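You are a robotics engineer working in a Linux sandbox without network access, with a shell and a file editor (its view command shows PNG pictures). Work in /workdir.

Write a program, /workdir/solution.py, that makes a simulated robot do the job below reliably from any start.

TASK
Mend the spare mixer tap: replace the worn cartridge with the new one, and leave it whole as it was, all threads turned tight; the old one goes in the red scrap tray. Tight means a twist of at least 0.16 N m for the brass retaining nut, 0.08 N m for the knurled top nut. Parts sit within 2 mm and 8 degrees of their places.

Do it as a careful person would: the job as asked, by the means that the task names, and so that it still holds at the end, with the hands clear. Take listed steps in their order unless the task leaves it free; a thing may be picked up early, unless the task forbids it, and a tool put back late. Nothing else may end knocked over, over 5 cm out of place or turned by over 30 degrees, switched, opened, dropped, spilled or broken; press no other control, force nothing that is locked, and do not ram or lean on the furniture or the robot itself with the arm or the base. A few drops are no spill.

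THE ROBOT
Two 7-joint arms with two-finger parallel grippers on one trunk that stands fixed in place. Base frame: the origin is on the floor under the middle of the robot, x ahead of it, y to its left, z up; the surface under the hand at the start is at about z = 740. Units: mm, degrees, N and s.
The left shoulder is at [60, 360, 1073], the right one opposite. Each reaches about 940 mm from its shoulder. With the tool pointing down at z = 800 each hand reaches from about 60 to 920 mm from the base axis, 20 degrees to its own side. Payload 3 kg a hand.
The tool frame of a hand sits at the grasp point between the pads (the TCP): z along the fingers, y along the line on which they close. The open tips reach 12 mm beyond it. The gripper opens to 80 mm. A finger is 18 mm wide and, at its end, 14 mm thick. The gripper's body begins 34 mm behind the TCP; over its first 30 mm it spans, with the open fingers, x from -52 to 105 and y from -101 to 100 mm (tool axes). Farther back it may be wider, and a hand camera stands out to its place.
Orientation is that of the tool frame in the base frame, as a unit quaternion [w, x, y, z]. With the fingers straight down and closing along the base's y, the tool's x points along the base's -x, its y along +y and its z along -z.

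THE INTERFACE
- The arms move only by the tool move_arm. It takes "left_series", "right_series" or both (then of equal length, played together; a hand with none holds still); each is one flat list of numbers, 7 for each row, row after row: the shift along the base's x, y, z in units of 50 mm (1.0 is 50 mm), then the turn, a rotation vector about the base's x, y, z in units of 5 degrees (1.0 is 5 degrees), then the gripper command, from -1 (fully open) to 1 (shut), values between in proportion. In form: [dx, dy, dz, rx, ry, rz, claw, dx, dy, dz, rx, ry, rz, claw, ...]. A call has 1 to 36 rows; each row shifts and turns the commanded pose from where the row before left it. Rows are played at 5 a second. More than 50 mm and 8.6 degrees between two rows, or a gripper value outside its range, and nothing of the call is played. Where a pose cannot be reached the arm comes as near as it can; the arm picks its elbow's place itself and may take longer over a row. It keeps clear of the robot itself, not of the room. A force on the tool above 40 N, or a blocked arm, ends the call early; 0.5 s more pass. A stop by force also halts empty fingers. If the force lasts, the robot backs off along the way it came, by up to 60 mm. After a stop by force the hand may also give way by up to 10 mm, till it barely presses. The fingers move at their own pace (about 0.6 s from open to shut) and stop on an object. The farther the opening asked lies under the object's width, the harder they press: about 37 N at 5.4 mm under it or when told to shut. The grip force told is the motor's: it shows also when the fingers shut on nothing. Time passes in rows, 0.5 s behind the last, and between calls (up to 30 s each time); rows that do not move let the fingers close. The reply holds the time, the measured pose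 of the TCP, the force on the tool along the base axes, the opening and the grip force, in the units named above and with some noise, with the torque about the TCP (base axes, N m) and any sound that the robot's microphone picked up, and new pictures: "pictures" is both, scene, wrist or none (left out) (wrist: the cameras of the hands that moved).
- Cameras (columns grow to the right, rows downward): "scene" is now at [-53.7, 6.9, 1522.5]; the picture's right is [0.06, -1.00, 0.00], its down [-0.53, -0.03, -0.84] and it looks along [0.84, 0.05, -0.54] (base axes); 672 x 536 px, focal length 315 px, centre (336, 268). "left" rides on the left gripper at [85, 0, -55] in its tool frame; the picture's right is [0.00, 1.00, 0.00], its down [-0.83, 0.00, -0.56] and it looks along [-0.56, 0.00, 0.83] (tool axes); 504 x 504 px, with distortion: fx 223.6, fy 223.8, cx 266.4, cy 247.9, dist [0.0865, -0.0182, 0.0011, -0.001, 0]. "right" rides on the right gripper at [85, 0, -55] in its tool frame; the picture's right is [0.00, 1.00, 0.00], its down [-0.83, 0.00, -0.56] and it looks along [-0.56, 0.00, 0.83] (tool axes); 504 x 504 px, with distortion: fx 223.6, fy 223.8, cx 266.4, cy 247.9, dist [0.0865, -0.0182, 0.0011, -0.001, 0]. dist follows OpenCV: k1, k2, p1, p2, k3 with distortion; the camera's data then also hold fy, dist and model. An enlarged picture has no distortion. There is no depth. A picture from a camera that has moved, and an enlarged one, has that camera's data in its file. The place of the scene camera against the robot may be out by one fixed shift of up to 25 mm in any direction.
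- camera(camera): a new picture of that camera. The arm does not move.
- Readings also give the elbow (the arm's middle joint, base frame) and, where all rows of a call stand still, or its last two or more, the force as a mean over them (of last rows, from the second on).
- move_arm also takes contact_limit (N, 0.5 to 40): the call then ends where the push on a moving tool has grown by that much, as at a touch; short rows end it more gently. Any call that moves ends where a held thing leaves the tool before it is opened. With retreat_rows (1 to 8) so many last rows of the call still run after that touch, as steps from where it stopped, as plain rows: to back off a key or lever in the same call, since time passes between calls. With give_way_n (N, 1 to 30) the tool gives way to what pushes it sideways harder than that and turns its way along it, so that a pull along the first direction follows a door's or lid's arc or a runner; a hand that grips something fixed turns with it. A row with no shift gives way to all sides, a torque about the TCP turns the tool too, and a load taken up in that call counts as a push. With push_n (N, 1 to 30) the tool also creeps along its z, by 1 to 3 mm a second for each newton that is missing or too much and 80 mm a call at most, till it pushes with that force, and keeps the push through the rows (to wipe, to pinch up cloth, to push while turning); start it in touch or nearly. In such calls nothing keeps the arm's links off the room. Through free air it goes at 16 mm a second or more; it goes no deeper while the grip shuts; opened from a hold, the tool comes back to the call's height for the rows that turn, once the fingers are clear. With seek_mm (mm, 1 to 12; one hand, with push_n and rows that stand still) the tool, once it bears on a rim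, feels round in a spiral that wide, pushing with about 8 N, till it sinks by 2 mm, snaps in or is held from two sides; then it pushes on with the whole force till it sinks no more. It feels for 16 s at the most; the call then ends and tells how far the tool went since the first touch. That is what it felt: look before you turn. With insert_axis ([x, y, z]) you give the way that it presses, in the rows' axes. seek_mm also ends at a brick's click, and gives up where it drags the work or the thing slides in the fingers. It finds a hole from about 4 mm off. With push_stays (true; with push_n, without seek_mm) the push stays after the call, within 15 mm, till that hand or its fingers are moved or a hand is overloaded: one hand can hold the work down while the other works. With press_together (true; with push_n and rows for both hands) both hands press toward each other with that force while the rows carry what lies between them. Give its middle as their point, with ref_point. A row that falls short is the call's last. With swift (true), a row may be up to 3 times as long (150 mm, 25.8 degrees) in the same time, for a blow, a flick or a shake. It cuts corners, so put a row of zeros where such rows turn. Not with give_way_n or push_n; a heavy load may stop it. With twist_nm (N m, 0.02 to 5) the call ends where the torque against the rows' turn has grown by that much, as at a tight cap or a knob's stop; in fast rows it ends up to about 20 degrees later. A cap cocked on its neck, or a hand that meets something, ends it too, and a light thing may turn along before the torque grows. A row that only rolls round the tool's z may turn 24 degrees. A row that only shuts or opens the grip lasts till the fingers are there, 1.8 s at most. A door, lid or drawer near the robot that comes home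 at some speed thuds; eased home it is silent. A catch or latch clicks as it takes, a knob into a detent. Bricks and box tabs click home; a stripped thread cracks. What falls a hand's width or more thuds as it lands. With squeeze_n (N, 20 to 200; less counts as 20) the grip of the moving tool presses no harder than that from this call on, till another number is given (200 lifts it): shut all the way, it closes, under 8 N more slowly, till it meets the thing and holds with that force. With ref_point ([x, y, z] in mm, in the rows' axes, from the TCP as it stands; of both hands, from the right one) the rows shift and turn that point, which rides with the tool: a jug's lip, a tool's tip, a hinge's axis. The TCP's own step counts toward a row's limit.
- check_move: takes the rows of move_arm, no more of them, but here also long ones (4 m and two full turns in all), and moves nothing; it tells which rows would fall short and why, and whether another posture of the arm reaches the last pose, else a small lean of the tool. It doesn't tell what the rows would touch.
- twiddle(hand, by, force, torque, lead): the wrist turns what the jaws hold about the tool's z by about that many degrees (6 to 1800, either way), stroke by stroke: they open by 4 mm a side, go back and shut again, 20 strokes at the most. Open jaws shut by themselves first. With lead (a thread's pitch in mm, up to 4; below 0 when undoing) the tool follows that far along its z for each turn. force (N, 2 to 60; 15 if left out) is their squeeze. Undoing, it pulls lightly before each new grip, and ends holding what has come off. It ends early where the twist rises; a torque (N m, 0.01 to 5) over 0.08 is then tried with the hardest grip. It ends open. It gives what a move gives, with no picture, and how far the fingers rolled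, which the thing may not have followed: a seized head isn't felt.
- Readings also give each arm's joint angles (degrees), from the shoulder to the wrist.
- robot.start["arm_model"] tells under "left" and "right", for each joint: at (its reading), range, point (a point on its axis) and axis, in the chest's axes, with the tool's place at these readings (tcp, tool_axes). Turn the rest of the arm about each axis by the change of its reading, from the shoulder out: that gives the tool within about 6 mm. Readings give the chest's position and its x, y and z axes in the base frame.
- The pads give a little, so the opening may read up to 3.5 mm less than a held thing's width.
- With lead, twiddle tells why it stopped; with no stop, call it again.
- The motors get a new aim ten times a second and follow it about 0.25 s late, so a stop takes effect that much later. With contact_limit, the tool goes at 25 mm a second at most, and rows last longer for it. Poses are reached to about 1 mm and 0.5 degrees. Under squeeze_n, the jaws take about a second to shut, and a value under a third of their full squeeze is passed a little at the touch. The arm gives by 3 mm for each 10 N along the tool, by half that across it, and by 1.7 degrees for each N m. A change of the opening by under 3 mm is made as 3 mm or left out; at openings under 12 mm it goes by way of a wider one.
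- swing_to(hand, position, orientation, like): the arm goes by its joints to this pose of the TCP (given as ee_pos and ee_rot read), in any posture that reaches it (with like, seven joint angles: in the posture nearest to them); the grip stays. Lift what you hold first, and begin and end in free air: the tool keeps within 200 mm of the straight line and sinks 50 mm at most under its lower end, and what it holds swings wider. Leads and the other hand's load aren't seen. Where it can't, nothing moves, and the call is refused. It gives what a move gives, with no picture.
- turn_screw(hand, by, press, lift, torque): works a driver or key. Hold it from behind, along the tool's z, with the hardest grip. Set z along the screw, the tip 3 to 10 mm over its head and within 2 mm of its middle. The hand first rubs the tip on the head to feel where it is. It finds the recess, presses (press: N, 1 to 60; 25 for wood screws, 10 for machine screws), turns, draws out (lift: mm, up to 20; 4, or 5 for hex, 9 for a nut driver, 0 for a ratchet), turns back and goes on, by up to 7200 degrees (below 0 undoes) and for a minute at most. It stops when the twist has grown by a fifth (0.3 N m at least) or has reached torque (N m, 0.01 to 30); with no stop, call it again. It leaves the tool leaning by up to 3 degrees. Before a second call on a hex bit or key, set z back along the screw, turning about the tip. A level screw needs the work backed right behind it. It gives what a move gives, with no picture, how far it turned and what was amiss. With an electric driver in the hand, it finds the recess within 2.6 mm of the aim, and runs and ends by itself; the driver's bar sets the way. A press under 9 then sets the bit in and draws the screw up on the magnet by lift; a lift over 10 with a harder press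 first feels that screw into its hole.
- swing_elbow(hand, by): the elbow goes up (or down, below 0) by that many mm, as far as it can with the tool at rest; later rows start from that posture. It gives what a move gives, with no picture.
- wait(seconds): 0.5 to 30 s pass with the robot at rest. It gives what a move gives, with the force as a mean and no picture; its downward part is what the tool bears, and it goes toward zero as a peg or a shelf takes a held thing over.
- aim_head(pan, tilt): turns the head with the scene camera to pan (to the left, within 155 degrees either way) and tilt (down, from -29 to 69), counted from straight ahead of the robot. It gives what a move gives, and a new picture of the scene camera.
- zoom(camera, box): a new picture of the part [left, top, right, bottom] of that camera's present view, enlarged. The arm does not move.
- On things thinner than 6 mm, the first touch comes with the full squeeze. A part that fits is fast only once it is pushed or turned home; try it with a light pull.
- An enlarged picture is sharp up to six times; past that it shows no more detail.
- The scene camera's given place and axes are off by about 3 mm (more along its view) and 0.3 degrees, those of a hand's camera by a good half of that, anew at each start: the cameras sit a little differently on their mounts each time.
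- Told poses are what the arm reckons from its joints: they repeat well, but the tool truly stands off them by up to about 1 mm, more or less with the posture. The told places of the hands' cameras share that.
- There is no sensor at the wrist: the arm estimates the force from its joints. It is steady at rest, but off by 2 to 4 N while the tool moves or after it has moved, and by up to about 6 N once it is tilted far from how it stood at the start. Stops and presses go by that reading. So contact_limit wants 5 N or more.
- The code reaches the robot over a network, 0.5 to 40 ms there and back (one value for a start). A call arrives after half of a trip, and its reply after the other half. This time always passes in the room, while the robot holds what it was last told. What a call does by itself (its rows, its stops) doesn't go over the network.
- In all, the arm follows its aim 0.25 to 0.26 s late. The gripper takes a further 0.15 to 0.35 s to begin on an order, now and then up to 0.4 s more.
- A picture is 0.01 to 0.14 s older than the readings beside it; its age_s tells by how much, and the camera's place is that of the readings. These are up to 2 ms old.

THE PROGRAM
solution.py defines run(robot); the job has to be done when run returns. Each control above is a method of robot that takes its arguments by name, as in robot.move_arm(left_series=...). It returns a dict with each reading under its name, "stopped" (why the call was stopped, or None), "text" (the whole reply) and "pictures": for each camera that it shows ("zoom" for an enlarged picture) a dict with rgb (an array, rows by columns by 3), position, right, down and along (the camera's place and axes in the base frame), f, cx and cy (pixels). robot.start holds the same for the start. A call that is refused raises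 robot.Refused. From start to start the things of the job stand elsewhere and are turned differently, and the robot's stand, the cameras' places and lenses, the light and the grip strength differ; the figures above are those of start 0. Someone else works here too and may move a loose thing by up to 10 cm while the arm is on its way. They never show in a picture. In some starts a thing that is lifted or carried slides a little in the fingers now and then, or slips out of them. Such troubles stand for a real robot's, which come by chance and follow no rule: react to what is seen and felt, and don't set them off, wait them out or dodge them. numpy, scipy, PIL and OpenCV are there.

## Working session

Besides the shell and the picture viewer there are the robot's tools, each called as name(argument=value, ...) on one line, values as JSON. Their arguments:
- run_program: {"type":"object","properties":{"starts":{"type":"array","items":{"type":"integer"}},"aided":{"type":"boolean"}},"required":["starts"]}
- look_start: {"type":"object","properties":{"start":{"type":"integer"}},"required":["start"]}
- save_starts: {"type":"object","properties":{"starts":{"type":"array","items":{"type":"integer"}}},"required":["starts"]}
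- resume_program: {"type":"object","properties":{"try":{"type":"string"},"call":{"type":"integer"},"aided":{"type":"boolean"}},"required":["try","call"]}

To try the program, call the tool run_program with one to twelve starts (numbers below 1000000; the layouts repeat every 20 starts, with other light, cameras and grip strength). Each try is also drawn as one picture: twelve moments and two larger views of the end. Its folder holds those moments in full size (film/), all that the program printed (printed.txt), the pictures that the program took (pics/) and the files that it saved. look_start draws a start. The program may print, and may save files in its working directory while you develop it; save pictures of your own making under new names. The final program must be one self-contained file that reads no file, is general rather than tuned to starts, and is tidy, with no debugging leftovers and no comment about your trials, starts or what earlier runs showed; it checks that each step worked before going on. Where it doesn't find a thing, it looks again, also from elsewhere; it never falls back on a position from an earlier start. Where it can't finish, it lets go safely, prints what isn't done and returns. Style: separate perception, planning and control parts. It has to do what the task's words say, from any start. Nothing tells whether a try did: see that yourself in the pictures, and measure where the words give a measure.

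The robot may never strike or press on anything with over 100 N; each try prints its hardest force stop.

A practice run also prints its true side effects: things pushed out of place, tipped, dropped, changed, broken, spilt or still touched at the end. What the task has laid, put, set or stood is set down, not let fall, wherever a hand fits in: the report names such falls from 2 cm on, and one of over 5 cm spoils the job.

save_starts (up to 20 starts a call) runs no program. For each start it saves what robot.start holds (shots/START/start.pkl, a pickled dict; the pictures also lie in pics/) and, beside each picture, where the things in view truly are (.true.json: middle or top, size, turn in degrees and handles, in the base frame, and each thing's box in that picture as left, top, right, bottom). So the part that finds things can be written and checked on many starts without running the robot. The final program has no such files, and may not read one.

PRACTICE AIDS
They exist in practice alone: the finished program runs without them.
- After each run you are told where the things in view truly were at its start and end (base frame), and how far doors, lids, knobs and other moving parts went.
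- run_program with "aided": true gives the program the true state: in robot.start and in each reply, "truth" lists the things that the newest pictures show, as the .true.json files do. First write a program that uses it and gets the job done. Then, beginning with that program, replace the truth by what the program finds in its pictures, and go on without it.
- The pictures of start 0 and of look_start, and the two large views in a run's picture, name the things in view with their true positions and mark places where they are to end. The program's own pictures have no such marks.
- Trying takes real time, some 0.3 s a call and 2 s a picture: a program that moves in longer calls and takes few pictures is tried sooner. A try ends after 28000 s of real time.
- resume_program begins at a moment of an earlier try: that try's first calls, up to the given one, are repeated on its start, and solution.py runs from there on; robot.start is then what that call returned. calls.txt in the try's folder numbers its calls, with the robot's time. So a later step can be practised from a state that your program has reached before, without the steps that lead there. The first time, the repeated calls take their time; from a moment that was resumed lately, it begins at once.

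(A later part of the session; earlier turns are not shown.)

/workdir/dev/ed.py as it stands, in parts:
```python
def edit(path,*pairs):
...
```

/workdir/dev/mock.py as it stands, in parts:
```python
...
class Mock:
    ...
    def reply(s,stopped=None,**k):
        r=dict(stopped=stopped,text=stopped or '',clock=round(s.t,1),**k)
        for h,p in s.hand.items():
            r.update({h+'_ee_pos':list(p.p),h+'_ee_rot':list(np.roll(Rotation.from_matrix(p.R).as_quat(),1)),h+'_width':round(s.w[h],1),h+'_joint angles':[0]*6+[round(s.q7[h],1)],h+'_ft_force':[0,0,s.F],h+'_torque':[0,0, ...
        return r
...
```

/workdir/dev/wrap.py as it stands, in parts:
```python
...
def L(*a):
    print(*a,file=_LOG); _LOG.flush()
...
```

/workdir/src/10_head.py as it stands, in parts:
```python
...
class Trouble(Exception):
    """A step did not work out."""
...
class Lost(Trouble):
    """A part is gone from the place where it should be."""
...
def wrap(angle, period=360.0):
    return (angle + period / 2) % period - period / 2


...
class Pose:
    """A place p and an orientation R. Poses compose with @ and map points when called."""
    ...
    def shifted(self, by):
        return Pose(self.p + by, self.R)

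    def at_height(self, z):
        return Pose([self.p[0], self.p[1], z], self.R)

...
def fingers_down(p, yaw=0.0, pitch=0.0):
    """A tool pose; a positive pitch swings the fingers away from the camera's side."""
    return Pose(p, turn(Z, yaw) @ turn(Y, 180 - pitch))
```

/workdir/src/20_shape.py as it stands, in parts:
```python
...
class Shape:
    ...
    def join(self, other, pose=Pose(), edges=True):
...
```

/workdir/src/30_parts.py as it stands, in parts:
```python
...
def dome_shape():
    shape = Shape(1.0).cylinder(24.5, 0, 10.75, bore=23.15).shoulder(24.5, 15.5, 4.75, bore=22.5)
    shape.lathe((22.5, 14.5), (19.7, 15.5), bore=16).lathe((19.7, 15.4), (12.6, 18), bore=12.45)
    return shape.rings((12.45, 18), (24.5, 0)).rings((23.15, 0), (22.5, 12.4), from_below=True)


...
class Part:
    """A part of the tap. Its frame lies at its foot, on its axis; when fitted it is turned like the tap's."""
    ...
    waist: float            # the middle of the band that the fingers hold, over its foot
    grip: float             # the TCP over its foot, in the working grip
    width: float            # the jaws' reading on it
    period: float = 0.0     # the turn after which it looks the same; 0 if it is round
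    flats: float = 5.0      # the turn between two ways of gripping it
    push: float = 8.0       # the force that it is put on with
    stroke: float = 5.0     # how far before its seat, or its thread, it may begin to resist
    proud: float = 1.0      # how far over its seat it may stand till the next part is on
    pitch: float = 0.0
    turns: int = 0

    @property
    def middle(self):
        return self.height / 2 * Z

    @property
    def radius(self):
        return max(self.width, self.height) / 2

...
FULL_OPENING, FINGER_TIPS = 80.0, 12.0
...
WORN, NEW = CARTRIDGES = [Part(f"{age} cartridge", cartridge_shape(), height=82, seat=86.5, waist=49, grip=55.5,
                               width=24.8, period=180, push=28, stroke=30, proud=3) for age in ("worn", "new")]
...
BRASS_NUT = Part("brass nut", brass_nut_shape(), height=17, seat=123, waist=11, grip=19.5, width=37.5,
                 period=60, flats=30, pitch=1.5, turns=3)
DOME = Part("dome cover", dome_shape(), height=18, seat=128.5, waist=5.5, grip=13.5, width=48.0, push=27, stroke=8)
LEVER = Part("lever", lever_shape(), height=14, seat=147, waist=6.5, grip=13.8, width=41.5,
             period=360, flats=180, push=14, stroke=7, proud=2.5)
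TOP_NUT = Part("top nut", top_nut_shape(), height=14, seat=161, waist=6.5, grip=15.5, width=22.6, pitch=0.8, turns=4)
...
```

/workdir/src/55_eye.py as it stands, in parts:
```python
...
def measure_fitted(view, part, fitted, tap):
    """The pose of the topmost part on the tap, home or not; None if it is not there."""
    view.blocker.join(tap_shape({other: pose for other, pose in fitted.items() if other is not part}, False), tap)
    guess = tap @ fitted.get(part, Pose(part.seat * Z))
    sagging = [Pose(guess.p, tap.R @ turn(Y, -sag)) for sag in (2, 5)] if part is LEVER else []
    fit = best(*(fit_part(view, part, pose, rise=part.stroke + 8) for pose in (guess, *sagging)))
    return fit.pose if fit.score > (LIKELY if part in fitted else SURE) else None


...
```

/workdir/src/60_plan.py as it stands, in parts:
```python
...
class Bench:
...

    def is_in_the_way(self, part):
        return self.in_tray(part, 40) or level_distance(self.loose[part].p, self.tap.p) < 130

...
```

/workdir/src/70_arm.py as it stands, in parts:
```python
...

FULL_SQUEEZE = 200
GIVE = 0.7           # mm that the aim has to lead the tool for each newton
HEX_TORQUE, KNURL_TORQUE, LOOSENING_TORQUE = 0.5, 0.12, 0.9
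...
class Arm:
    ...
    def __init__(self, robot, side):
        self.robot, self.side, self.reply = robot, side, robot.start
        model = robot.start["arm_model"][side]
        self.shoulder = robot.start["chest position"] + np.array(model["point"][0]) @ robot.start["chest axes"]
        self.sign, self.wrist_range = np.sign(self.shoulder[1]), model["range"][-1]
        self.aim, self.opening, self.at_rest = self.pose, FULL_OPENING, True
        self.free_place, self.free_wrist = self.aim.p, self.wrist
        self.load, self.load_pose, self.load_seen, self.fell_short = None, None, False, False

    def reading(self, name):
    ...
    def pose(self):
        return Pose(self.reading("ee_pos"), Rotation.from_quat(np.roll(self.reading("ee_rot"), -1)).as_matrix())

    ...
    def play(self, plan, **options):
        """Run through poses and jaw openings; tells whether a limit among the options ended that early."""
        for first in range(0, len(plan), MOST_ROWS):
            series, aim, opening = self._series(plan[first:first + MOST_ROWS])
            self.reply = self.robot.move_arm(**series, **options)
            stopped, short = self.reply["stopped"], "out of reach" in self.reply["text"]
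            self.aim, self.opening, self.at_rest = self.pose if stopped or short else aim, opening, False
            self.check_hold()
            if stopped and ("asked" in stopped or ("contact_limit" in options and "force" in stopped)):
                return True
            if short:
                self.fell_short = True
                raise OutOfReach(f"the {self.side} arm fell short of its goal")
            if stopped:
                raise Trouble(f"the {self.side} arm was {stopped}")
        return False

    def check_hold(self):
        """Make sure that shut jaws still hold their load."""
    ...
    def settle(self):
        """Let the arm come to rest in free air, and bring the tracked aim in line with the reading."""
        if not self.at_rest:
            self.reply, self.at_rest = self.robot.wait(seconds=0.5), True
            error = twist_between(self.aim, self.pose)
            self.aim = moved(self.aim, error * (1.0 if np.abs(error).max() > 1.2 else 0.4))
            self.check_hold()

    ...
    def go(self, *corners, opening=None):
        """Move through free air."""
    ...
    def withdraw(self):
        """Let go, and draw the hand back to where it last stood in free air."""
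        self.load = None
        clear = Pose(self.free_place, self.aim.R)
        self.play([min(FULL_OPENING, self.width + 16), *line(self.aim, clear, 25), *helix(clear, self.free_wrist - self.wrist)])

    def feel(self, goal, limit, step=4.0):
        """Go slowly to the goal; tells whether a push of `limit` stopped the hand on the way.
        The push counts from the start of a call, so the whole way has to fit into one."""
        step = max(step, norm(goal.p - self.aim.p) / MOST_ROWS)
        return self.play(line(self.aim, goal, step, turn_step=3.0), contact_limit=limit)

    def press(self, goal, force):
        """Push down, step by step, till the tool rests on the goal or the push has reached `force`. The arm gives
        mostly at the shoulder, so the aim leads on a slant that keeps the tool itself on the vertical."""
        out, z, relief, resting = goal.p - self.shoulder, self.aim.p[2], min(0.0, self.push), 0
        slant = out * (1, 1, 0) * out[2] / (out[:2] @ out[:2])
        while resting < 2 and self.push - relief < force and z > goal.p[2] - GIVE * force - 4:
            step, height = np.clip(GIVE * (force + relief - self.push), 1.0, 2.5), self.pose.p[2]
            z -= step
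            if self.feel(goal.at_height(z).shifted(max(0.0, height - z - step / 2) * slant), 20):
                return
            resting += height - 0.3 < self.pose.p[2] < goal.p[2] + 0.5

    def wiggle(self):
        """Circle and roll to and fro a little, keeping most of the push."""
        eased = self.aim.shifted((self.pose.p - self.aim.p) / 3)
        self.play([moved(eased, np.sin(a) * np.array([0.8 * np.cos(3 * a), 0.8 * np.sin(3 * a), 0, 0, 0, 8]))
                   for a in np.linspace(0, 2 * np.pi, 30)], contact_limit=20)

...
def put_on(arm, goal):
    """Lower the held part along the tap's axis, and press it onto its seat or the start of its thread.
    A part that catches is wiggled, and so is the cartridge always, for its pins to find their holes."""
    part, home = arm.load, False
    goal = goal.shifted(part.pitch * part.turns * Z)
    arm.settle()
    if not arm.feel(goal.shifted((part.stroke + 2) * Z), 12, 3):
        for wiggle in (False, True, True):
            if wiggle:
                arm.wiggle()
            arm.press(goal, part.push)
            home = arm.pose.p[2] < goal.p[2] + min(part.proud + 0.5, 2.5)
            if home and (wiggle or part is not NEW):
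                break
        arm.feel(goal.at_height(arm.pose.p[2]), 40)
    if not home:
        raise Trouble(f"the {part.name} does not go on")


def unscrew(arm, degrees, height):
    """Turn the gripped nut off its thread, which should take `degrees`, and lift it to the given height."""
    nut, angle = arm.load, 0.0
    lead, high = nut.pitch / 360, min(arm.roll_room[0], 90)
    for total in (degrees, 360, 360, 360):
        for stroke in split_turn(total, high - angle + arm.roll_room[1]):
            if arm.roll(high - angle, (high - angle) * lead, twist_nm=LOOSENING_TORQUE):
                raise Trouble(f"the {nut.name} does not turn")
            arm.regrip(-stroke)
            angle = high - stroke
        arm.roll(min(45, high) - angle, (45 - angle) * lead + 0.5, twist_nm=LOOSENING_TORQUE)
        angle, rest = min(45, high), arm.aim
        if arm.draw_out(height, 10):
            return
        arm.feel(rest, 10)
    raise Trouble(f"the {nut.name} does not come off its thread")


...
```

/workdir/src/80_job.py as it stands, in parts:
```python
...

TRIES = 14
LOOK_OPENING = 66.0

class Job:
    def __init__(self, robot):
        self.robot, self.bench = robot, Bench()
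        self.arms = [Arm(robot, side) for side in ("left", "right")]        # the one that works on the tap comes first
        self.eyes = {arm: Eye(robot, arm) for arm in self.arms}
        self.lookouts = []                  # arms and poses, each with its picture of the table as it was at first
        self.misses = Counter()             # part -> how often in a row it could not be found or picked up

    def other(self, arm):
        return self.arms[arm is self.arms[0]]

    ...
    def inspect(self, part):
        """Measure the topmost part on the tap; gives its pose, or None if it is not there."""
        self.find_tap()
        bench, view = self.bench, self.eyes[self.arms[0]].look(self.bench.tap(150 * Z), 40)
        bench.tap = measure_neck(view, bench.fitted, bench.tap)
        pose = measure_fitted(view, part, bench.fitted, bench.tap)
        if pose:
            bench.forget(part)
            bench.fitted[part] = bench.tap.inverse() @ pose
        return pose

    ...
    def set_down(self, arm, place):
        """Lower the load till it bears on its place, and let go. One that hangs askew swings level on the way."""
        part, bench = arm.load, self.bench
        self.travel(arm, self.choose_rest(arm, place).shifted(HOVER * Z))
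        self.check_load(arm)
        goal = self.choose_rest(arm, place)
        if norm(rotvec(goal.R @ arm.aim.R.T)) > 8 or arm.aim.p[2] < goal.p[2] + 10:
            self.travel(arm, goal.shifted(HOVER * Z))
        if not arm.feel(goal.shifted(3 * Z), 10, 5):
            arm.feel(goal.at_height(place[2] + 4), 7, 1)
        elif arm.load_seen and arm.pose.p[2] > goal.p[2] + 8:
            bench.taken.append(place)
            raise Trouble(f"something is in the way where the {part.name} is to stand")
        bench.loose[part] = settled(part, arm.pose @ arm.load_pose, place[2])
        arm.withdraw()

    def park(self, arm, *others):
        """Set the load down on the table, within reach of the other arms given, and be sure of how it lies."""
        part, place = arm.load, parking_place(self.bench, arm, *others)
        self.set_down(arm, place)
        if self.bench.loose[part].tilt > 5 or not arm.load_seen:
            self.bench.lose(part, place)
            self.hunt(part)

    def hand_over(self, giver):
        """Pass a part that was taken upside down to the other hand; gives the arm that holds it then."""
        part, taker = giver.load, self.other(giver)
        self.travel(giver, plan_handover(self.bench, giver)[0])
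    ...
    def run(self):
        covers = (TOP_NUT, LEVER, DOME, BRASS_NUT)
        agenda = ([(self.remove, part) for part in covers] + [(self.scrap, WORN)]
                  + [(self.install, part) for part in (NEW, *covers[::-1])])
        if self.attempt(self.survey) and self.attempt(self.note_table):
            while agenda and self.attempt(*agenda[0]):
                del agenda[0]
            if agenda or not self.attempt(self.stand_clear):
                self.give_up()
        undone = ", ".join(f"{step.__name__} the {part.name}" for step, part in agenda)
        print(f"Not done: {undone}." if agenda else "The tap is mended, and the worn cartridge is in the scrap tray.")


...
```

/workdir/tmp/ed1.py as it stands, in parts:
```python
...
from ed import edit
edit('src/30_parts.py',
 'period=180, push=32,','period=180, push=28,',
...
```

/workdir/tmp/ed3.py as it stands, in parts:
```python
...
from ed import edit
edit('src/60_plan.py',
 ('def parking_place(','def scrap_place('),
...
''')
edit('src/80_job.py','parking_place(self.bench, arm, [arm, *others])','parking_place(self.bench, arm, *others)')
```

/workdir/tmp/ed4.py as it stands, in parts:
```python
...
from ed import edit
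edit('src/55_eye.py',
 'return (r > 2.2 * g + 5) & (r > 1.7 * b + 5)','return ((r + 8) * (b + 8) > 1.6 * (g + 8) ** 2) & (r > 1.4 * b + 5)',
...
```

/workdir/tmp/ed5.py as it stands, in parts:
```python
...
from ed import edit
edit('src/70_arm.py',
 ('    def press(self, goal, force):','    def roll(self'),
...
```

```bash
cd /workdir && for s in 050_start84 050_start8 ; do echo "== $s"; sed -n '/install new/,/install brass/p' runs/$s/log.txt | sed -n '/= held/,$p' | grep -v '^    #\| wait ' | sed -E "s/\{'contact_limit': /cl /; s/q7 [-0-9.]+//; s/ t [0-9.]+//; s/ g [0-9.]+//" | tail -n +4 | cut -c1-170; done; for d in runs/050_*; do sed -n '/install new/,/install brass/p' $d/log.txt | grep '= put\|= seat\|= held' | cut -c1-60 | tr '\n' ' '; echo $d; done; python3 - <<'EOF'
import pickle
T=pickle.load(open('/workdir/runs/050_start8/tape.pkl','rb'))
print(T[178][2]['text'])
EOF
```

```text
== 050_start84
  166 move l n1 cl 20} [822.6 120.4 916.7] yaw -11.3 tilt 0.2  F [-0.4, 0.4, -0.1] Tz 0.08 w 24.5 
  167 move l n1 cl 20} [822.8 120.3 914.2] yaw -11.3 tilt 0.1  F [-0.2, 0.3, -0.8] Tz -0.03 w 24.5 
  168 move l n1 cl 20} [822.8 120.1 913.2] yaw -11.3 tilt 0.2  F [-0.4, -0.2, 1.4] Tz 0.1 w 24.5 
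  169 move l n1 cl 20} [822.7 120.1 913.2] yaw -11.2 tilt 0.4  F [0.3, 0.9, 5.2] Tz 0.08 w 24.5 
  170 move l n1 cl 20} [822.6 120.1 913.2] yaw -11.3 tilt 0.3  F [-0.1, 0.3, 7.6] Tz 0.08 w 24.5 
  171 move l n1 cl 20} [822.4 120.1 912.8] yaw -11.2 tilt 0.7  F [2.1, 0.9, 11.1] Tz 0.04 w 24.5 
  172 move l n1 cl 20} [821.9 120.2 911.1] yaw -11.2 tilt 0.7  F [1.0, 0.5, 12.5] Tz 0.06 w 24.5 
  173 move l n1 cl 20} [821.8 119.9 908.5] yaw -11.2 tilt 0.7  F [0.6, 0.7, 12.8] Tz 0.09 w 24.5 
  174 move l n1 cl 20} [821.6 120.1 907.4] yaw -11.1 tilt 0.8  F [1.5, -0.4, 14.9] Tz 0.02 w 24.5 
  175 move l n1 cl 20} [821.7 120.  906.6] yaw -11.1 tilt 0.8  F [0.2, 0.8, 17.1] Tz 0.08 w 24.5 
  176 move l n1 cl 20} [821.6 120.3 904.7] yaw -11.1 tilt 0.8  F [-0.8, -0.3, 17.8] Tz 0.05 w 24.5 
  177 move l n1 cl 20} [821.7 120.2 902.1] yaw -11.1 tilt 0.8  F [0.0, -0.8, 17.8] Tz 0.1 w 24.5 
  178 move l n1 cl 20} [821.8 120.1 899.3] yaw -11.1 tilt 0.8  F [-0.4, 0.2, 18.2] Tz 0.08 w 24.5 
  179 move l n1 cl 20} [821.9 120.2 896.8] yaw -11.1 tilt 0.8  F [-0.9, -0.2, 18.2] Tz 0.13 w 24.5 
  180 move l n1 cl 20} [822.  120.2 893.8] yaw -11.1 tilt 0.8  F [0.8, 0.0, 17.4] Tz -0.01 w 24.5 
  181 move l n1 cl 20} [821.9 120.1 892.8] yaw -11.3 tilt 1.1  F [0.3, -0.6, 17.7] Tz 0.07 w 24.5 
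  182 move l n1 cl 20} [821.8 120.4 891.2] yaw -11.3 tilt 1.0  F [1.3, -0.6, 18.7] Tz 0.02 w 24.5 
  183 move l n1 cl 20} [821.9 120.4 888.6] yaw -11.3 tilt 1.0  F [2.2, -0.8, 18.2] Tz 0.01 w 24.5 
  184 move l n1 cl 20} [822.  120.3 888.2] yaw -11.3 tilt 1.0  F [0.7, -0.7, 21.6] Tz 0.13 w 24.5 
  185 move l n1 cl 20} [822.1 120.4 888.2] yaw -11.3 tilt 1.2  F [3.1, -1.0, 24.6] Tz 0.06 w 24.5 
  186 move l n1 cl 20} [822.3 120.1 887.8] yaw -11.4 tilt 1.3  F [1.6, -0.1, 27.2] Tz 0.0 w 24.5 
  187 move l n1 cl 20} [822.3 120.1 887.7] yaw -11.2 tilt 1.5  F [3.7, -0.3, 28.6] Tz -0.07 w 24.5 
  188 move l n30 cl 20} [821.  120.1 887.1] yaw -14.6 tilt 0.7  F [-0.8, 0.9, 1.6] Tz -0.09 w 24.8 ['stopped in row 20 (left hand): the force on the tool passed its limit
  189 move l n2 cl 20} [822.2 119.9 887.2] yaw -11.4 tilt 0.2  F [-2.0, 0.4, 3.7] Tz -0.33 w 24.7 
  190 move l n1 cl 20} [822.2 119.9 887.2] yaw -11.4 tilt 0.3  F [-1.3, 0.6, 7.8] Tz -0.33 w 24.7 
  191 move l n2 cl 40} [822.3 119.9 887.2] yaw -11.3 tilt 0.2  F [-4.0, 0.7, 1.2] Tz -0.22 w 24.7 
   = put [-0.59 -0.19 -0.42]
  192 move l n5  [823.4 119.9 949.6] yaw -10.7 tilt 0.2  F [1.3, 0.4, -0.1] Tz -0.1 w 40.8 
  193 move l n2  [814.9 122.2 950.4] yaw -5.0 tilt 0.1  F [0.7, 0.9, -0.2] Tz -0.05 w 65.8 
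   = seat new cartridge [-0.23 -0.25 86.75] yaw 1.5 tilt 0.0 tap [823.97 119.6  746.23] yaw -5.6 tilt 0.0
> install brass nut
== 050_start8
  160 move l n1 cl 20} [698.4  69.6 915.5] yaw -3.1 tilt 0.4  F [-0.1, -1.0, 0.7] Tz 0.09 w 24.8 
  161 move l n1 cl 20} [698.3  69.7 913. ] yaw -3.1 tilt 0.4  F [-0.3, -0.6, 0.3] Tz 0.2 w 24.8 
  162 move l n1 cl 20} [697.8  69.8 911.1] yaw -3.0 tilt 0.3  F [1.0, -0.1, 0.2] Tz 0.16 w 24.8 
  163 move l n1 cl 20} [697.8  69.7 911.1] yaw -3.0 tilt 0.3  F [-1.9, 0.8, 5.5] Tz 0.17 w 24.8 
  164 move l n1 cl 20} [697.7  69.7 911. ] yaw -3.0 tilt 0.2  F [-0.4, 0.9, 8.4] Tz 0.17 w 24.8 
  165 move l n1 cl 20} [698.   69.5 909.1] yaw -3.1 tilt 0.0  F [-0.2, 0.9, 10.7] Tz 0.23 w 24.8 
  166 move l n1 cl 20} [698.   69.6 907.3] yaw -3.1 tilt 0.2  F [0.0, -0.4, 11.0] Tz 0.14 w 24.8 
  167 move l n1 cl 20} [697.5  69.4 905.1] yaw -3.1 tilt 0.3  F [0.5, -0.9, 11.1] Tz 0.12 w 24.8 
  168 move l n1 cl 20} [697.7  69.3 904.8] yaw -3.1 tilt 0.2  F [-1.6, -0.3, 14.6] Tz 0.12 w 24.8 
  169 move l n1 cl 20} [697.7  69.4 902.4] yaw -3.1 tilt 0.4  F [0.1, 0.0, 15.4] Tz 0.19 w 24.8 
  170 move l n1 cl 20} [697.6  69.2 899.4] yaw -3.1 tilt 0.4  F [0.3, 0.3, 15.3] Tz 0.17 w 24.8 
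  171 move l n1 cl 20} [697.7  69.4 897.5] yaw -3.1 tilt 0.4  F [-0.2, -0.1, 16.0] Tz 0.19 w 24.8 
  172 move l n1 cl 20} [697.6  69.4 894.3] yaw -3.1 tilt 0.4  F [-0.2, 0.4, 16.1] Tz 0.13 w 24.8 
  173 move l n1 cl 20} [697.7  69.4 892.2] yaw -3.1 tilt 0.3  F [-0.6, 0.2, 15.7] Tz 0.14 w 24.8 
  174 move l n1 cl 20} [697.8  69.4 890. ] yaw -3.1 tilt 0.3  F [0.1, 0.2, 15.4] Tz 0.14 w 24.8 
  175 move l n1 cl 20} [697.6  69.5 887.2] yaw -3.1 tilt 0.3  F [0.2, 0.6, 14.4] Tz 0.18 w 24.8 
  176 move l n1 cl 20} [697.6  69.5 886.8] yaw -3.1 tilt 0.4  F [-0.9, 1.4, 18.0] Tz 0.13 w 24.8 
  177 move l n1 cl 20} [697.7  69.3 886.6] yaw -3.0 tilt 0.3  F [-2.4, 2.2, 22.7] Tz 0.15 w 24.8 
  178 move l n1 cl 20} [697.4  69.4 885.4] yaw -3.1 tilt 0.3  F [0.0, 0.3, 1.5] Tz 0.08 w 24.8 ['stopped in row 1 (left hand): the force on the tool passed its limit at 4
  179 move l n30 cl 20} [697.7  69.6 885.4] yaw -3.6 tilt 0.4  F [-0.7, 0.0, -0.2] Tz -0.32 w 24.7 
  180 move l n1 cl 20} [697.9  69.6 885.4] yaw -3.1 tilt 0.3  F [-5.0, 1.4, 4.2] Tz -0.28 w 24.7 
  181 move l n1 cl 20} [698.2  69.8 885.4] yaw -2.9 tilt 0.2  F [-3.4, -0.2, 8.4] Tz -0.09 w 24.7 
  182 move l n2 cl 40} [698.2  69.9 885.4] yaw -2.9 tilt 0.2  F [-4.1, 0.7, 0.9] Tz -0.18 w 24.7 
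   = put [-0.18 -0.05 -0.14]
  183 move l n5  [699.   70.4 947.8] yaw -1.9 tilt 0.1  F [-1.4, -0.3, -0.7] Tz -0.01 w 40.7 
  184 move l n2  [698.2  70.  948.2] yaw -2.5 tilt 0.1  F [-0.8, -0.1, -0.3] Tz 0.02 w 65.7 
   = seat new cartridge [-0.04 -0.26 86.46] yaw 3.3 tilt 0.0 tap [697.51  69.86 744.5 ] yaw -2.6 tilt 0.0
> install brass nut
   = held new cartridge [-0.84 -0.08 55.39] [-0.12 -0.6  -0.    = put [-0.59 -0.28 -0.62]    = seat new cartridge [ 0.13  0.11 86.61] yaw 3.4 tilt 0.0 runs/050_start0
   = held new cartridge [-1.09 -0.03 54.67] [-0.14 -0.39  1.    = put [-0.3  -0.06 -0.59]    = seat new cartridge [ 0.26  0.19 86.61] yaw 3.3 tilt 0.0 runs/050_start22
   = held new cartridge [-0.15  0.19 55.92] [ 0.25 -0.25 -3.    = put [-0.48 -0.18 -1.41]    = seat new cartridge [-0.29 -0.13 86.96] yaw 3.5 tilt 0.0 runs/050_start47
   = held new cartridge [-0.76  0.09 56.14] [-0.03 -0.66 -0.    = put [-0.18 -0.24 -1.71]    = seat new cartridge [-0.22 -0.09 87.06] yaw 3.5 tilt 0.0 runs/050_start62
   = held new cartridge [ 0.57  0.   54.69] [-0.12 -0.23  0.    = put [-0.18 -0.05 -0.14]    = seat new cartridge [-0.04 -0.26 86.46] yaw 3.3 tilt 0.0 runs/050_start8
   = held new cartridge [ 0.05 -0.27 55.01] [-0.22 -0.19 -2.    = put [ 0.68  0.2  -0.45]    = seat new cartridge [ 0.25  0.37 87.56] yaw 3.1 tilt 0.0 runs/050_start81
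   = held new cartridge [-0.86  0.17 55.24] [ 0.24 -0.79 -2.    = put [-0.73 -0.11 -0.21]    = seat new cartridge [ 0.04 -0.03 87.24] yaw 3.5 tilt 0.0 runs/050_start83
   = held new cartridge [-1.16 -0.01 55.2 ] [-0.2  -1.22  5.    = put [-0.59 -0.19 -0.42]    = seat new cartridge [-0.23 -0.25 86.75] yaw 1.5 tilt 0.0 runs/050_start84
   = held new cartridge [-0.65 -0.   54.9 ] [-0.   -0.7   0.    = put [-0.91 -0.35 -0.36]    = seat new cartridge [-0.08 -0.04 86.58] yaw 3.4 tilt 0.0 runs/050_start85
   = held new cartridge [-1.33 -0.21 54.98] [-0.24 -0.38  0.    = put [-0.38  0.08 -0.5 ]    = seat new cartridge [-0.21  0.17 86.9 ] yaw 3.4 tilt 0.0 runs/050_start86
   = held new cartridge [ 0.04  0.05 55.16] [-0.01 -0.55  0.    = put [-0.02 -0.73 -0.99]    = seat new cartridge [-0.05 -0.18 86.54] yaw 3.8 tilt 0.0 runs/050_start87
   = held new cartridge [-0.26  0.02 55.35] [-0.01 -0.39  0.    = put [-0.87 -0.31 -0.83]    = seat new cartridge [ 0.11 -0.21 86.77] yaw 3.7 tilt 0.0 runs/050_start89
clock: 281.1
left_ee_pos: [697.4, 69.4, 885.4]
left_ee_rot: [0.003, 0.027, 1.0, 0.0]
left_ft_force: [0.0, 0.3, 1.5]
left_torque: [-0.21, 0.1, 0.08]
left_width: 24.8
left_grip_force: 35.0
left_joint angles: [25.0, 38.5, -0.6, 90.5, 0.3, 50.7, 21.3]
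left_elbow: [297.1, 250.1, 1269.0]
right_ee_pos: [419.8, -419.9, 1089.9]
right_ee_rot: [-0.001, -0.002, 1.0, 0.001]
right_ft_force: [0.3, 2.0, -0.1]
right_torque: [-0.23, 0.0, 0.28]
right_width: 66.1
right_grip_force: 0.0
right_joint angles: [2.2, -34.2, -10.4, 148.1, -6.3, 65.9, -4.1]
right_elbow: [-50.1, -379.0, 1379.9]
left joints allow a turn about the tool's z of: [250.0, -120.0]
chest position: [-0.1, -0.0, 1072.8]
chest axes: [[1.0, 0.0, 0.0], [0.0, 1.0, 0.0], [0.0, 0.0, 1.0]]
head pan, tilt: [2.4, 43.4]
stops so far: 1, the hardest at 40 N
stopped in row 1 (left hand): the force on the tool passed its limit at 40 N (the readings are from after the stop); the commanded pose is now the measured one
```

```bash
cd /workdir && cat > dev/heights.py <<'EOF'
import pickle,sys,glob
for run in sys.argv[1:]:
  for d in sorted(glob.glob(f'runs/{run}')):
    T=pickle.load(open(f'{d}/tape.pkl','rb'))
    first={}; last={}; marks={}; n=0
    for l in open(f'{d}/log.txt'):
        w=l.split()
        if l.startswith('  ') and w and w[0].isdigit(): n=int(w[0])
        if l.startswith('> install brass'): marks[n]=1
    mid=None
    for i,e in enumerate(T[1:],1):
        for x in e[2].get('truth') or []:
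            if 'centre' in x:
                v=(x['centre'][2],*x['foot_top_z']); first.setdefault(x['name'],v); last[x['name']]=v
        if i in marks: mid=last['new cartridge']
    f=lambda a,b:''.join(f'{q-p:+.0f}' for p,q in zip(a,b))
    print(d[5:].ljust(12),'cart put',f(first['worn cartridge'],mid),'end',f(first['worn cartridge'],last['new cartridge']),*[k[:5]+' '+f(first[k],last[k]) for k in first if k in('dome cover','tap lever','knurled top nut') or 'brass' in k])
EOF
python3 dev/heights.py '050_*' '049_*' '032_*'
```

```text
050_start0   cart put +0+0+0 end +0+0+0 tap l +0+0+0 dome  +0+0+0 knurl +0+0+0 brass +0+0+0
050_start22  cart put +1+0+1 end +1+0+1 tap l +0+2-1 dome  +0+0-1 knurl +0+0+0 brass +0+0+0
050_start47  cart put +0+0+0 end +0+0+0 tap l +0+0+0 dome  +0+0+0 knurl +0+0+0 brass +0+0+0
050_start62  cart put +0+0+1 end +0+0+0 tap l +0+1+0 dome  +0+0+0 knurl +0+0+0 brass +0+0+0
050_start8   cart put +0+0+0 end +1+1+1 tap l +1+2+0 dome  +0+0+0 knurl +0+0+0 brass +0+0+0
050_start81  cart put +0+0+1 end +0+0+0 tap l +0+0+0 dome  +0+0+0 knurl +0+0+0 brass +0+0+0
050_start83  cart put +0+0+0 end +0+0+0 tap l +0+0+0 dome  +0+0+0 knurl +0+0+0 brass +0+0+0
050_start84  cart put +1+0+1 end +1+0+1 tap l +0+1+0 dome  +0+0-1 knurl +0+0+0 brass +0+0+0
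050_start85  cart put +0+0+0 end +0+0+0 tap l +0+0+0 dome  +0+0+0 knurl +0+0+0 brass +0+0+0
050_start86  cart put +0+0+0 end +0+0+0 tap l +0+0+0 dome  +0+0+0 knurl +0+0+0 brass +0+0+0
050_start87  cart put +0+0+0 end +0+0+0 tap l +0+1+0 dome  +0+0+0 knurl +0+0+0 brass +0+0+0
050_start89  cart put +0+0+0 end +0+0+0 tap l +0+0+0 dome  +0+0+0 knurl +0+0+0 brass +0+0+0
049_start0   cart put +1+1+1 end +1+0+1 tap l +0+0+0 dome  +0+0+0 knurl +0+0+0 brass +0+0+0
049_start2   cart put +0+1+0 end +0+1+0 tap l +0+0+0 dome  +0+0+0 knurl +0+0+0 brass +0+0+0
049_start20  cart put +1+1+1 end +1+0+1 tap l +0+1-1 dome  +0+0-1 knurl +0+0+0 brass +0+0+0
049_start22  cart put +1+0+1 end +0+0+1 tap l +0+1+0 dome  +0+0-1 knurl +0+0+0 brass +0+0+0
049_start24  cart put +0+0+0 end +0+0+0 tap l +0+0+0 dome  +0+0+0 knurl +0+0+0 brass +0+0+0
049_start25  cart put +1+0+1 end +1+0+1 tap l +0+0+0 dome  +0+0+0 knurl +0+0+0 brass +0+0+0
049_start29  cart put +0+0+0 end +0+0+0 tap l +0+0+0 dome  +0+0+0 knurl +0+0+0 brass +0+0+0
049_start4   cart put +0+0+1 end +0+0+0 tap l +0+0+0 dome  +0+0+0 knurl +0+0+0 brass +0+0+0
049_start47  cart put +0+0+0 end +0+0+0 tap l +0+0+0 dome  +0+0+0 knurl +0+0+0 brass +0+0+0
049_start6   cart put +0+0+0 end +0+0+0 tap l +0+0+0 dome  +0+0+0 knurl +0+0+0 brass +0+0+0
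049_start63  cart put +0+0+1 end +0+0+0 tap l +0+0+0 dome  +0+0+0 knurl +0+0+0 brass +0+0+0
049_start8   cart put +1+0+1 end +0+0+1 tap l +1+1+0 dome  +0+0+0 knurl +0+0+0 brass +0+0+0
032_start21  cart put +1+0+1 end +0+0+0 tap l +0+1+0 dome  +0+0+0 knurl +0+0+0 brass +0+0+0
032_start23  cart put +0+0+1 end +0+0+0 tap l +0+1+0 dome  +0+0+0 knurl +0+0+0 brass +0+0+0
032_start26  cart put +1+1+2 end +0+0+0 tap l +0+1+0 dome  +0+0+0 knurl +0+0+0 brass +0+0+0
032_start27  cart put +0+0+1 end +0+0+0 tap l +1+1+0 dome  +0+0+0 knurl +0+0+0 brass +0+0+0
032_start28  cart put +1+0+1 end +1+1+1 tap l +0+0+0 dome  +0+0+0 knurl +0+0+0 brass +0+0+0
032_start4   cart put +1+0+2 end +0+0+0 tap l +0+1+0 dome  +0+0+0 knurl +0+0+0 brass +0+0+0
032_start40  cart put +0+0+0 end +0+0+0 tap l +0+0+0 dome  +0+0+0 knurl +0+0+0 brass +0+0+0
032_start42  cart put +1+0+1 end +0+0+0 tap l +0+1+0 dome  +0+0+0 knurl +0+0+0 brass +0+0+0
032_start5   cart put +0+0+1 end +0+0+0 tap l +1+1+0 dome  +0+0+0 knurl +0+0+0 brass +0+0+0
032_start9   cart put +0+0+0 end +0+0+0 tap l +0+0+0 dome  +0+0+0 knurl +0+0+0 brass +0+0+0
```

```bash
cd /workdir && cat dev/ed.py && python3 - <<'EOF'
import sys; sys.path.insert(0,'dev')
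from ed import edit
edit('src/30_parts.py',
'''    pitch: float = 0.0
    turns: int = 0
''','''    snaps: bool = False     # whether it is heard to go home
    pitch: float = 0.0
    turns: int = 0
''',
'''DOME = Part("dome cover", dome_shape(), height=18, seat=128.5, waist=5.5, grip=13.5, width=48.0, push=27, stroke=8)
''','''DOME = Part("dome cover", dome_shape(), height=18, seat=128.5, waist=5.5, grip=13.5, width=48.0,
            push=24, stroke=8, snaps=True)
''')
edit('src/70_arm.py',
'''        self.load, self.load_pose, self.load_seen, self.fell_short = None, None, False, False
''','''        self.load, self.load_pose, self.load_seen = None, None, False
        self.fell_short, self.heard_snap = False, False
''',
'''            self.check_hold()
            if stopped and ("asked"''','''            self.heard_snap |= "snap" in self.reply.get("heard", "")
            self.check_hold()
            if stopped and ("asked"''',
('    def press(self, goal, force):','    def wiggle(self):'),
'''    def press(self, goal, force, till_snap):
        """Push down, step by step, till the push has reached `force`, or till a snap is heard or the tool rests on the goal.
        The arm gives mostly at the shoulder, so the aim leads on a slant that keeps the tool itself on the vertical."""
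        out, z, relief, resting = goal.p - self.shoulder, self.aim.p[2], min(0.0, self.push), 0
        slant = out * (1, 1, 0) * out[2] / (out[:2] @ out[:2])
        while self.push - relief < force and z > goal.p[2] - GIVE * force - 4:
            step, height = np.clip(GIVE * (force + relief - self.push), 1.0, 2.5), self.pose.p[2]
            z -= step
            stopped = self.feel(goal.at_height(z).shifted(max(0.0, height - z - step / 2) * slant), 20)
            resting += height - 0.3 < self.pose.p[2] < goal.p[2] + 0.5
            if stopped or (self.heard_snap if till_snap else resting > 1):
                return

''',
'''    part, home = arm.load, False
''','''    part, home, arm.heard_snap = arm.load, False, False
''',
'''            arm.press(goal, part.push)
            home = arm.pose.p[2] < goal.p[2] + min(part.proud + 0.5, 2.5)
''','''            arm.press(goal, part.push, part.snaps)
            home = arm.pose.p[2] < goal.p[2] + (1.5 if part.pitch else 2.5)
''',
'''def unscrew(arm, degrees, height):''','''def snap_home(arm, part, pose):
    """Press on a part's top with the fingertips, which is firmer than a grip on its sides."""
    goal = pose @ fingers_down((part.height + FINGER_TIPS - 1) * Z)
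    arm.go(goal.shifted(8 * Z), opening=part.width / 2 + 2)
    arm.settle()
    arm.press(goal, FIRMEST_PUSH, till_snap=True)
    arm.feel(goal.shifted(2 * Z), 40)
    arm.withdraw()


def unscrew(arm, degrees, height):''',
'''FULL_SQUEEZE = 200
''','''FULL_SQUEEZE, FIRMEST_PUSH = 200, 35
''')
edit('src/60_plan.py',
'''    def is_in_the_way(self, part):''','''    def is_home(self, part):
        askew = part.period >= 180 and abs(wrap(self.fitted[part].yaw, part.period)) > 6.0
        return self.fitted[part].p[2] < part.seat + part.proud and not askew

    def is_in_the_way(self, part):''')
edit('src/80_job.py',
'''        arm.withdraw()
        if not self.inspect(part):
            raise Lost(part, bench.tap.p, "did not stay on the tap")
        askew = part.period >= 180 and abs(wrap(bench.fitted[part].yaw, part.period)) > 6.5
        if bench.fitted[part].p[2] > part.seat + part.proud or askew:
            raise Trouble(f"the {part.name} is not home")
''','''        arm.withdraw()
        if part.snaps and not arm.heard_snap:
            snap_home(arm, part, bench.tap @ Pose(seat.p))
        if not self.inspect(part):
            raise Lost(part, bench.tap.p, "did not stay on the tap")
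        if not bench.is_home(part):
            raise Trouble(f"the {part.name} is not home")

    def recheck(self, part):
        """Tightening the top nut can drag the part under it aside; then both are put on once more."""
        if self.inspect(part) and not self.bench.is_home(part):
            self.agenda += [(self.remove, TOP_NUT), (self.install, part), (self.install, TOP_NUT)]
''',
'''        covers = (TOP_NUT, LEVER, DOME, BRASS_NUT)
        agenda = ([(self.remove, part) for part in covers] + [(self.scrap, WORN)]
                  + [(self.install, part) for part in (NEW, *covers[::-1])])
        if self.attempt''','''        agenda = self.agenda
        if self.attempt''',
'''could not be found or picked up
''','''could not be found or picked up
        self.agenda = [*((self.remove, part) for part in COVERS), (self.scrap, WORN),
                       *((self.install, part) for part in (NEW, *COVERS[::-1])), (self.recheck, LEVER)]
''',
'''TRIES = 14
''','''COVERS = (TOP_NUT, LEVER, DOME, BRASS_NUT)
TRIES = 14
''',
'''"""Measure the topmost part on the tap; gives''','''"""Measure a part at the top of the tap; gives''')
edit('src/55_eye.py','The pose of the topmost part on the tap, home or not','The pose of a part at the top of the tap, home or not')
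EOF
grep -n "def press" -A14 src/70_arm.py
cat > dev/x1.py <<'EOF'

# forced paths: fingertip press (odd starts skip it, so that the lever is dragged)
DOME.push=6
_snap=snap_home
def snap_home(arm,part,pose):
    if pose.p[0]<720: L('skip snap'); DOME.proud=2.5; return
    _snap(arm,part,pose)
EOF
./build.sh dev dev/x1.py
```

```text
def edit(path,*pairs):
    path='/workdir/'+path; s=open(path).read()
    for a,b in zip(pairs[::2],pairs[1::2]):
        if isinstance(a,tuple):
            assert s.count(a[0])==1,(s.count(a[0]),a[0]); i=s.index(a[0]); j=s.index(a[1],i) if a[1] else len(s); s=s[:i]+b+s[j:]
        else:
            assert s.count(a)==1,(s.count(a),a); s=s.replace(a,b)
    open(path,'w').write(s)
141:    def press(self, goal, force, till_snap):
142-        """Push down, step by step, till the push has reached `force`, or till a snap is heard or the tool rests on the goal.
143-        The arm gives mostly at the shoulder, so the aim leads on a slant that keeps the tool itself on the vertical."""
144-        out, z, relief, resting = goal.p - self.shoulder, self.aim.p[2], min(0.0, self.push), 0
145-        slant = out * (1, 1, 0) * out[2] / (out[:2] @ out[:2])
146-        while self.push - relief < force and z > goal.p[2] - GIVE * force - 4:
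147-            step, height = np.clip(GIVE * (force + relief - self.push), 1.0, 2.5), self.pose.p[2]
148-            z -= step
149-            stopped = self.feel(goal.at_height(z).shifted(max(0.0, height - z - step / 2) * slant), 20)
150-            resting += height - 0.3 < self.pose.p[2] < goal.p[2] + 0.5
151-            if stopped or (self.heard_snap if till_snap else resting > 1):
152-                return
153-
154-    def wiggle(self):
155-        """Circle and roll to and fro a little, keeping most of the push."""
1965 solution.py
```

run_program(starts=[89,8,22,86,4], aided=true)

```text
start 89: the program ran to its end; ended at 818 s after 492 calls; force stops 0; side effects: none; picture: runs/051_start89/film.png
truly, at the start (base frame, mm): spare mixer tap middle [691.0, 305.0, 805.0], turned -85.0 degrees; new cartridge middle [682.0, 577.0, 787.0], turned -76.0 degrees; tap lever middle [670.0, 303.0, 898.0], turned -85.0 degrees; dome cover middle [703.0, 306.0, 878.0], turned -85.0 degrees; knurled top nut middle [703.0, 306.0, 908.0], turned -85.0 degrees; red scrap tray top [749.0, 7.0, 745.0], turned -92.0 degrees
truly, at the end (base frame, mm): spare mixer tap middle [691.0, 304.0, 805.0], turned -85.0 degrees; new cartridge middle [702.0, 305.0, 868.0], turned -89.0 degrees; tap lever middle [670.0, 304.0, 898.0], turned -89.0 degrees; dome cover middle [703.0, 305.0, 878.0], turned -94.0 degrees; knurled top nut middle [703.0, 305.0, 908.0], turned -82.0 degrees; worn cartridge middle [727.0, 45.0, 786.0], turned -85.0 degrees; red scrap tray top [749.0, 7.0, 745.0], turned -92.0 degrees
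Setback: the lever slipped out of the fingers
Setback: the brass nut has shifted in the fingers
The tap is mended, and the worn cartridge is in the scrap tray.

start 8: the program ran to its end; ended at 540 s after 335 calls; force stops 0; side effects: none; picture: runs/051_start8/film.png
truly, at the start (base frame, mm): spare mixer tap middle [687.0, 71.0, 809.0], turned -92.0 degrees; new cartridge middle [711.0, 342.0, 791.0], turned -88.0 degrees; tap lever middle [666.0, 72.0, 902.0], turned -92.0 degrees; dome cover middle [698.0, 71.0, 882.0], turned -92.0 degrees; knurled top nut middle [698.0, 71.0, 913.0], turned -92.0 degrees; red scrap tray top [703.0, -237.0, 749.0], turned -105.0 degrees; spares tray middle [711.0, 342.0, 754.0], turned -88.0 degrees; scrap tray middle [703.0, -237.0, 758.0], turned -105.0 degrees
truly, at the end (base frame, mm): spare mixer tap middle [687.0, 71.0, 809.0], turned -92.0 degrees; new cartridge middle [698.0, 71.0, 873.0], turned -94.0 degrees; tap lever middle [666.0, 76.0, 903.0], turned -99.0 degrees; dome cover middle [698.0, 71.0, 882.0], turned -102.0 degrees; knurled top nut middle [698.0, 71.0, 913.0], turned -78.0 degrees; worn cartridge middle [691.0, -193.0, 790.0], turned -131.0 degrees; red scrap tray top [703.0, -237.0, 749.0], turned -105.0 degrees
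The tap is mended, and the worn cartridge is in the scrap tray.

start 22: the program ran to its end; ended at 572 s after 349 calls; force stops 0; side effects: none; picture: runs/051_start22/film.png
truly, at the start (base frame, mm): spare mixer tap middle [799.0, 135.0, 805.0], turned -92.0 degrees; new cartridge middle [824.0, 402.0, 787.0], turned -81.0 degrees; tap lever middle [778.0, 136.0, 899.0], turned -92.0 degrees; dome cover middle [810.0, 135.0, 878.0], turned -92.0 degrees; knurled top nut middle [810.0, 135.0, 909.0], turned -92.0 degrees; red scrap tray top [806.0, -174.0, 745.0], turned -99.0 degrees; scrap tray middle [806.0, -174.0, 754.0], turned -99.0 degrees; spares tray middle [824.0, 402.0, 750.0], turned -81.0 degrees
truly, at the end (base frame, mm): spare mixer tap middle [799.0, 135.0, 805.0], turned -92.0 degrees; new cartridge middle [810.0, 135.0, 868.0], turned -89.0 degrees; tap lever middle [777.0, 135.0, 899.0], turned -91.0 degrees; dome cover middle [810.0, 135.0, 878.0], turned -92.0 degrees; knurled top nut middle [810.0, 135.0, 909.0], turned -96.0 degrees; worn cartridge middle [809.0, -144.0, 786.0], turned -124.0 degrees; red scrap tray top [806.0, -174.0, 745.0], turned -99.0 degrees
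The tap is mended, and the worn cartridge is in the scrap tray.

start 86: the program ran to its end; ended at 563 s after 349 calls; force stops 0; side effects: none; picture: runs/051_start86/film.png
truly, at the start (base frame, mm): spare mixer tap middle [741.0, 75.0, 809.0], turned -90.0 degrees; new cartridge middle [754.0, 346.0, 791.0], turned -84.0 degrees; tap lever middle [720.0, 75.0, 902.0], turned -90.0 degrees; dome cover middle [753.0, 75.0, 882.0], turned -90.0 degrees; knurled top nut middle [753.0, 75.0, 912.0], turned -90.0 degrees; red scrap tray top [778.0, -212.0, 749.0], turned -95.0 degrees
truly, at the end (base frame, mm): spare mixer tap middle [741.0, 75.0, 809.0], turned -90.0 degrees; new cartridge middle [753.0, 75.0, 872.0], turned -87.0 degrees; tap lever middle [720.0, 75.0, 902.0], turned -89.0 degrees; dome cover middle [753.0, 75.0, 882.0], turned -100.0 degrees; knurled top nut middle [753.0, 75.0, 912.0], turned -91.0 degrees; worn cartridge middle [785.0, -188.0, 789.0], turned -127.0 degrees; red scrap tray top [778.0, -212.0, 749.0], turned -95.0 degrees
The tap is mended, and the worn cartridge is in the scrap tray.

start 4: the program ran to its end; ended at 580 s after 354 calls; force stops 0; side effects: none; picture: runs/051_start4/film.png
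truly, at the start (base frame, mm): spare mixer tap middle [812.0, 121.0, 794.0], turned -95.0 degrees; new cartridge middle [844.0, 381.0, 776.0], turned -92.0 degrees; tap lever middle [791.0, 123.0, 887.0], turned -95.0 degrees; dome cover middle [823.0, 120.0, 867.0], turned -95.0 degrees; knurled top nut middle [823.0, 120.0, 898.0], turned -95.0 degrees; red scrap tray top [811.0, -179.0, 734.0], turned -113.0 degrees; scrap tray middle [811.0, -179.0, 742.0], turned -113.0 degrees
truly, at the end (base frame, mm): spare mixer tap middle [812.0, 121.0, 794.0], turned -95.0 degrees; new cartridge middle [823.0, 120.0, 857.0], turned -93.0 degrees; tap lever middle [791.0, 123.0, 887.0], turned -94.0 degrees; dome cover middle [823.0, 120.0, 867.0], turned -95.0 degrees; knurled top nut middle [823.0, 120.0, 898.0], turned -94.0 degrees; worn cartridge middle [812.0, -139.0, 774.0], turned -124.0 degrees; red scrap tray top [811.0, -179.0, 734.0], turned -113.0 degrees
The tap is mended, and the worn cartridge is in the scrap tray.
```

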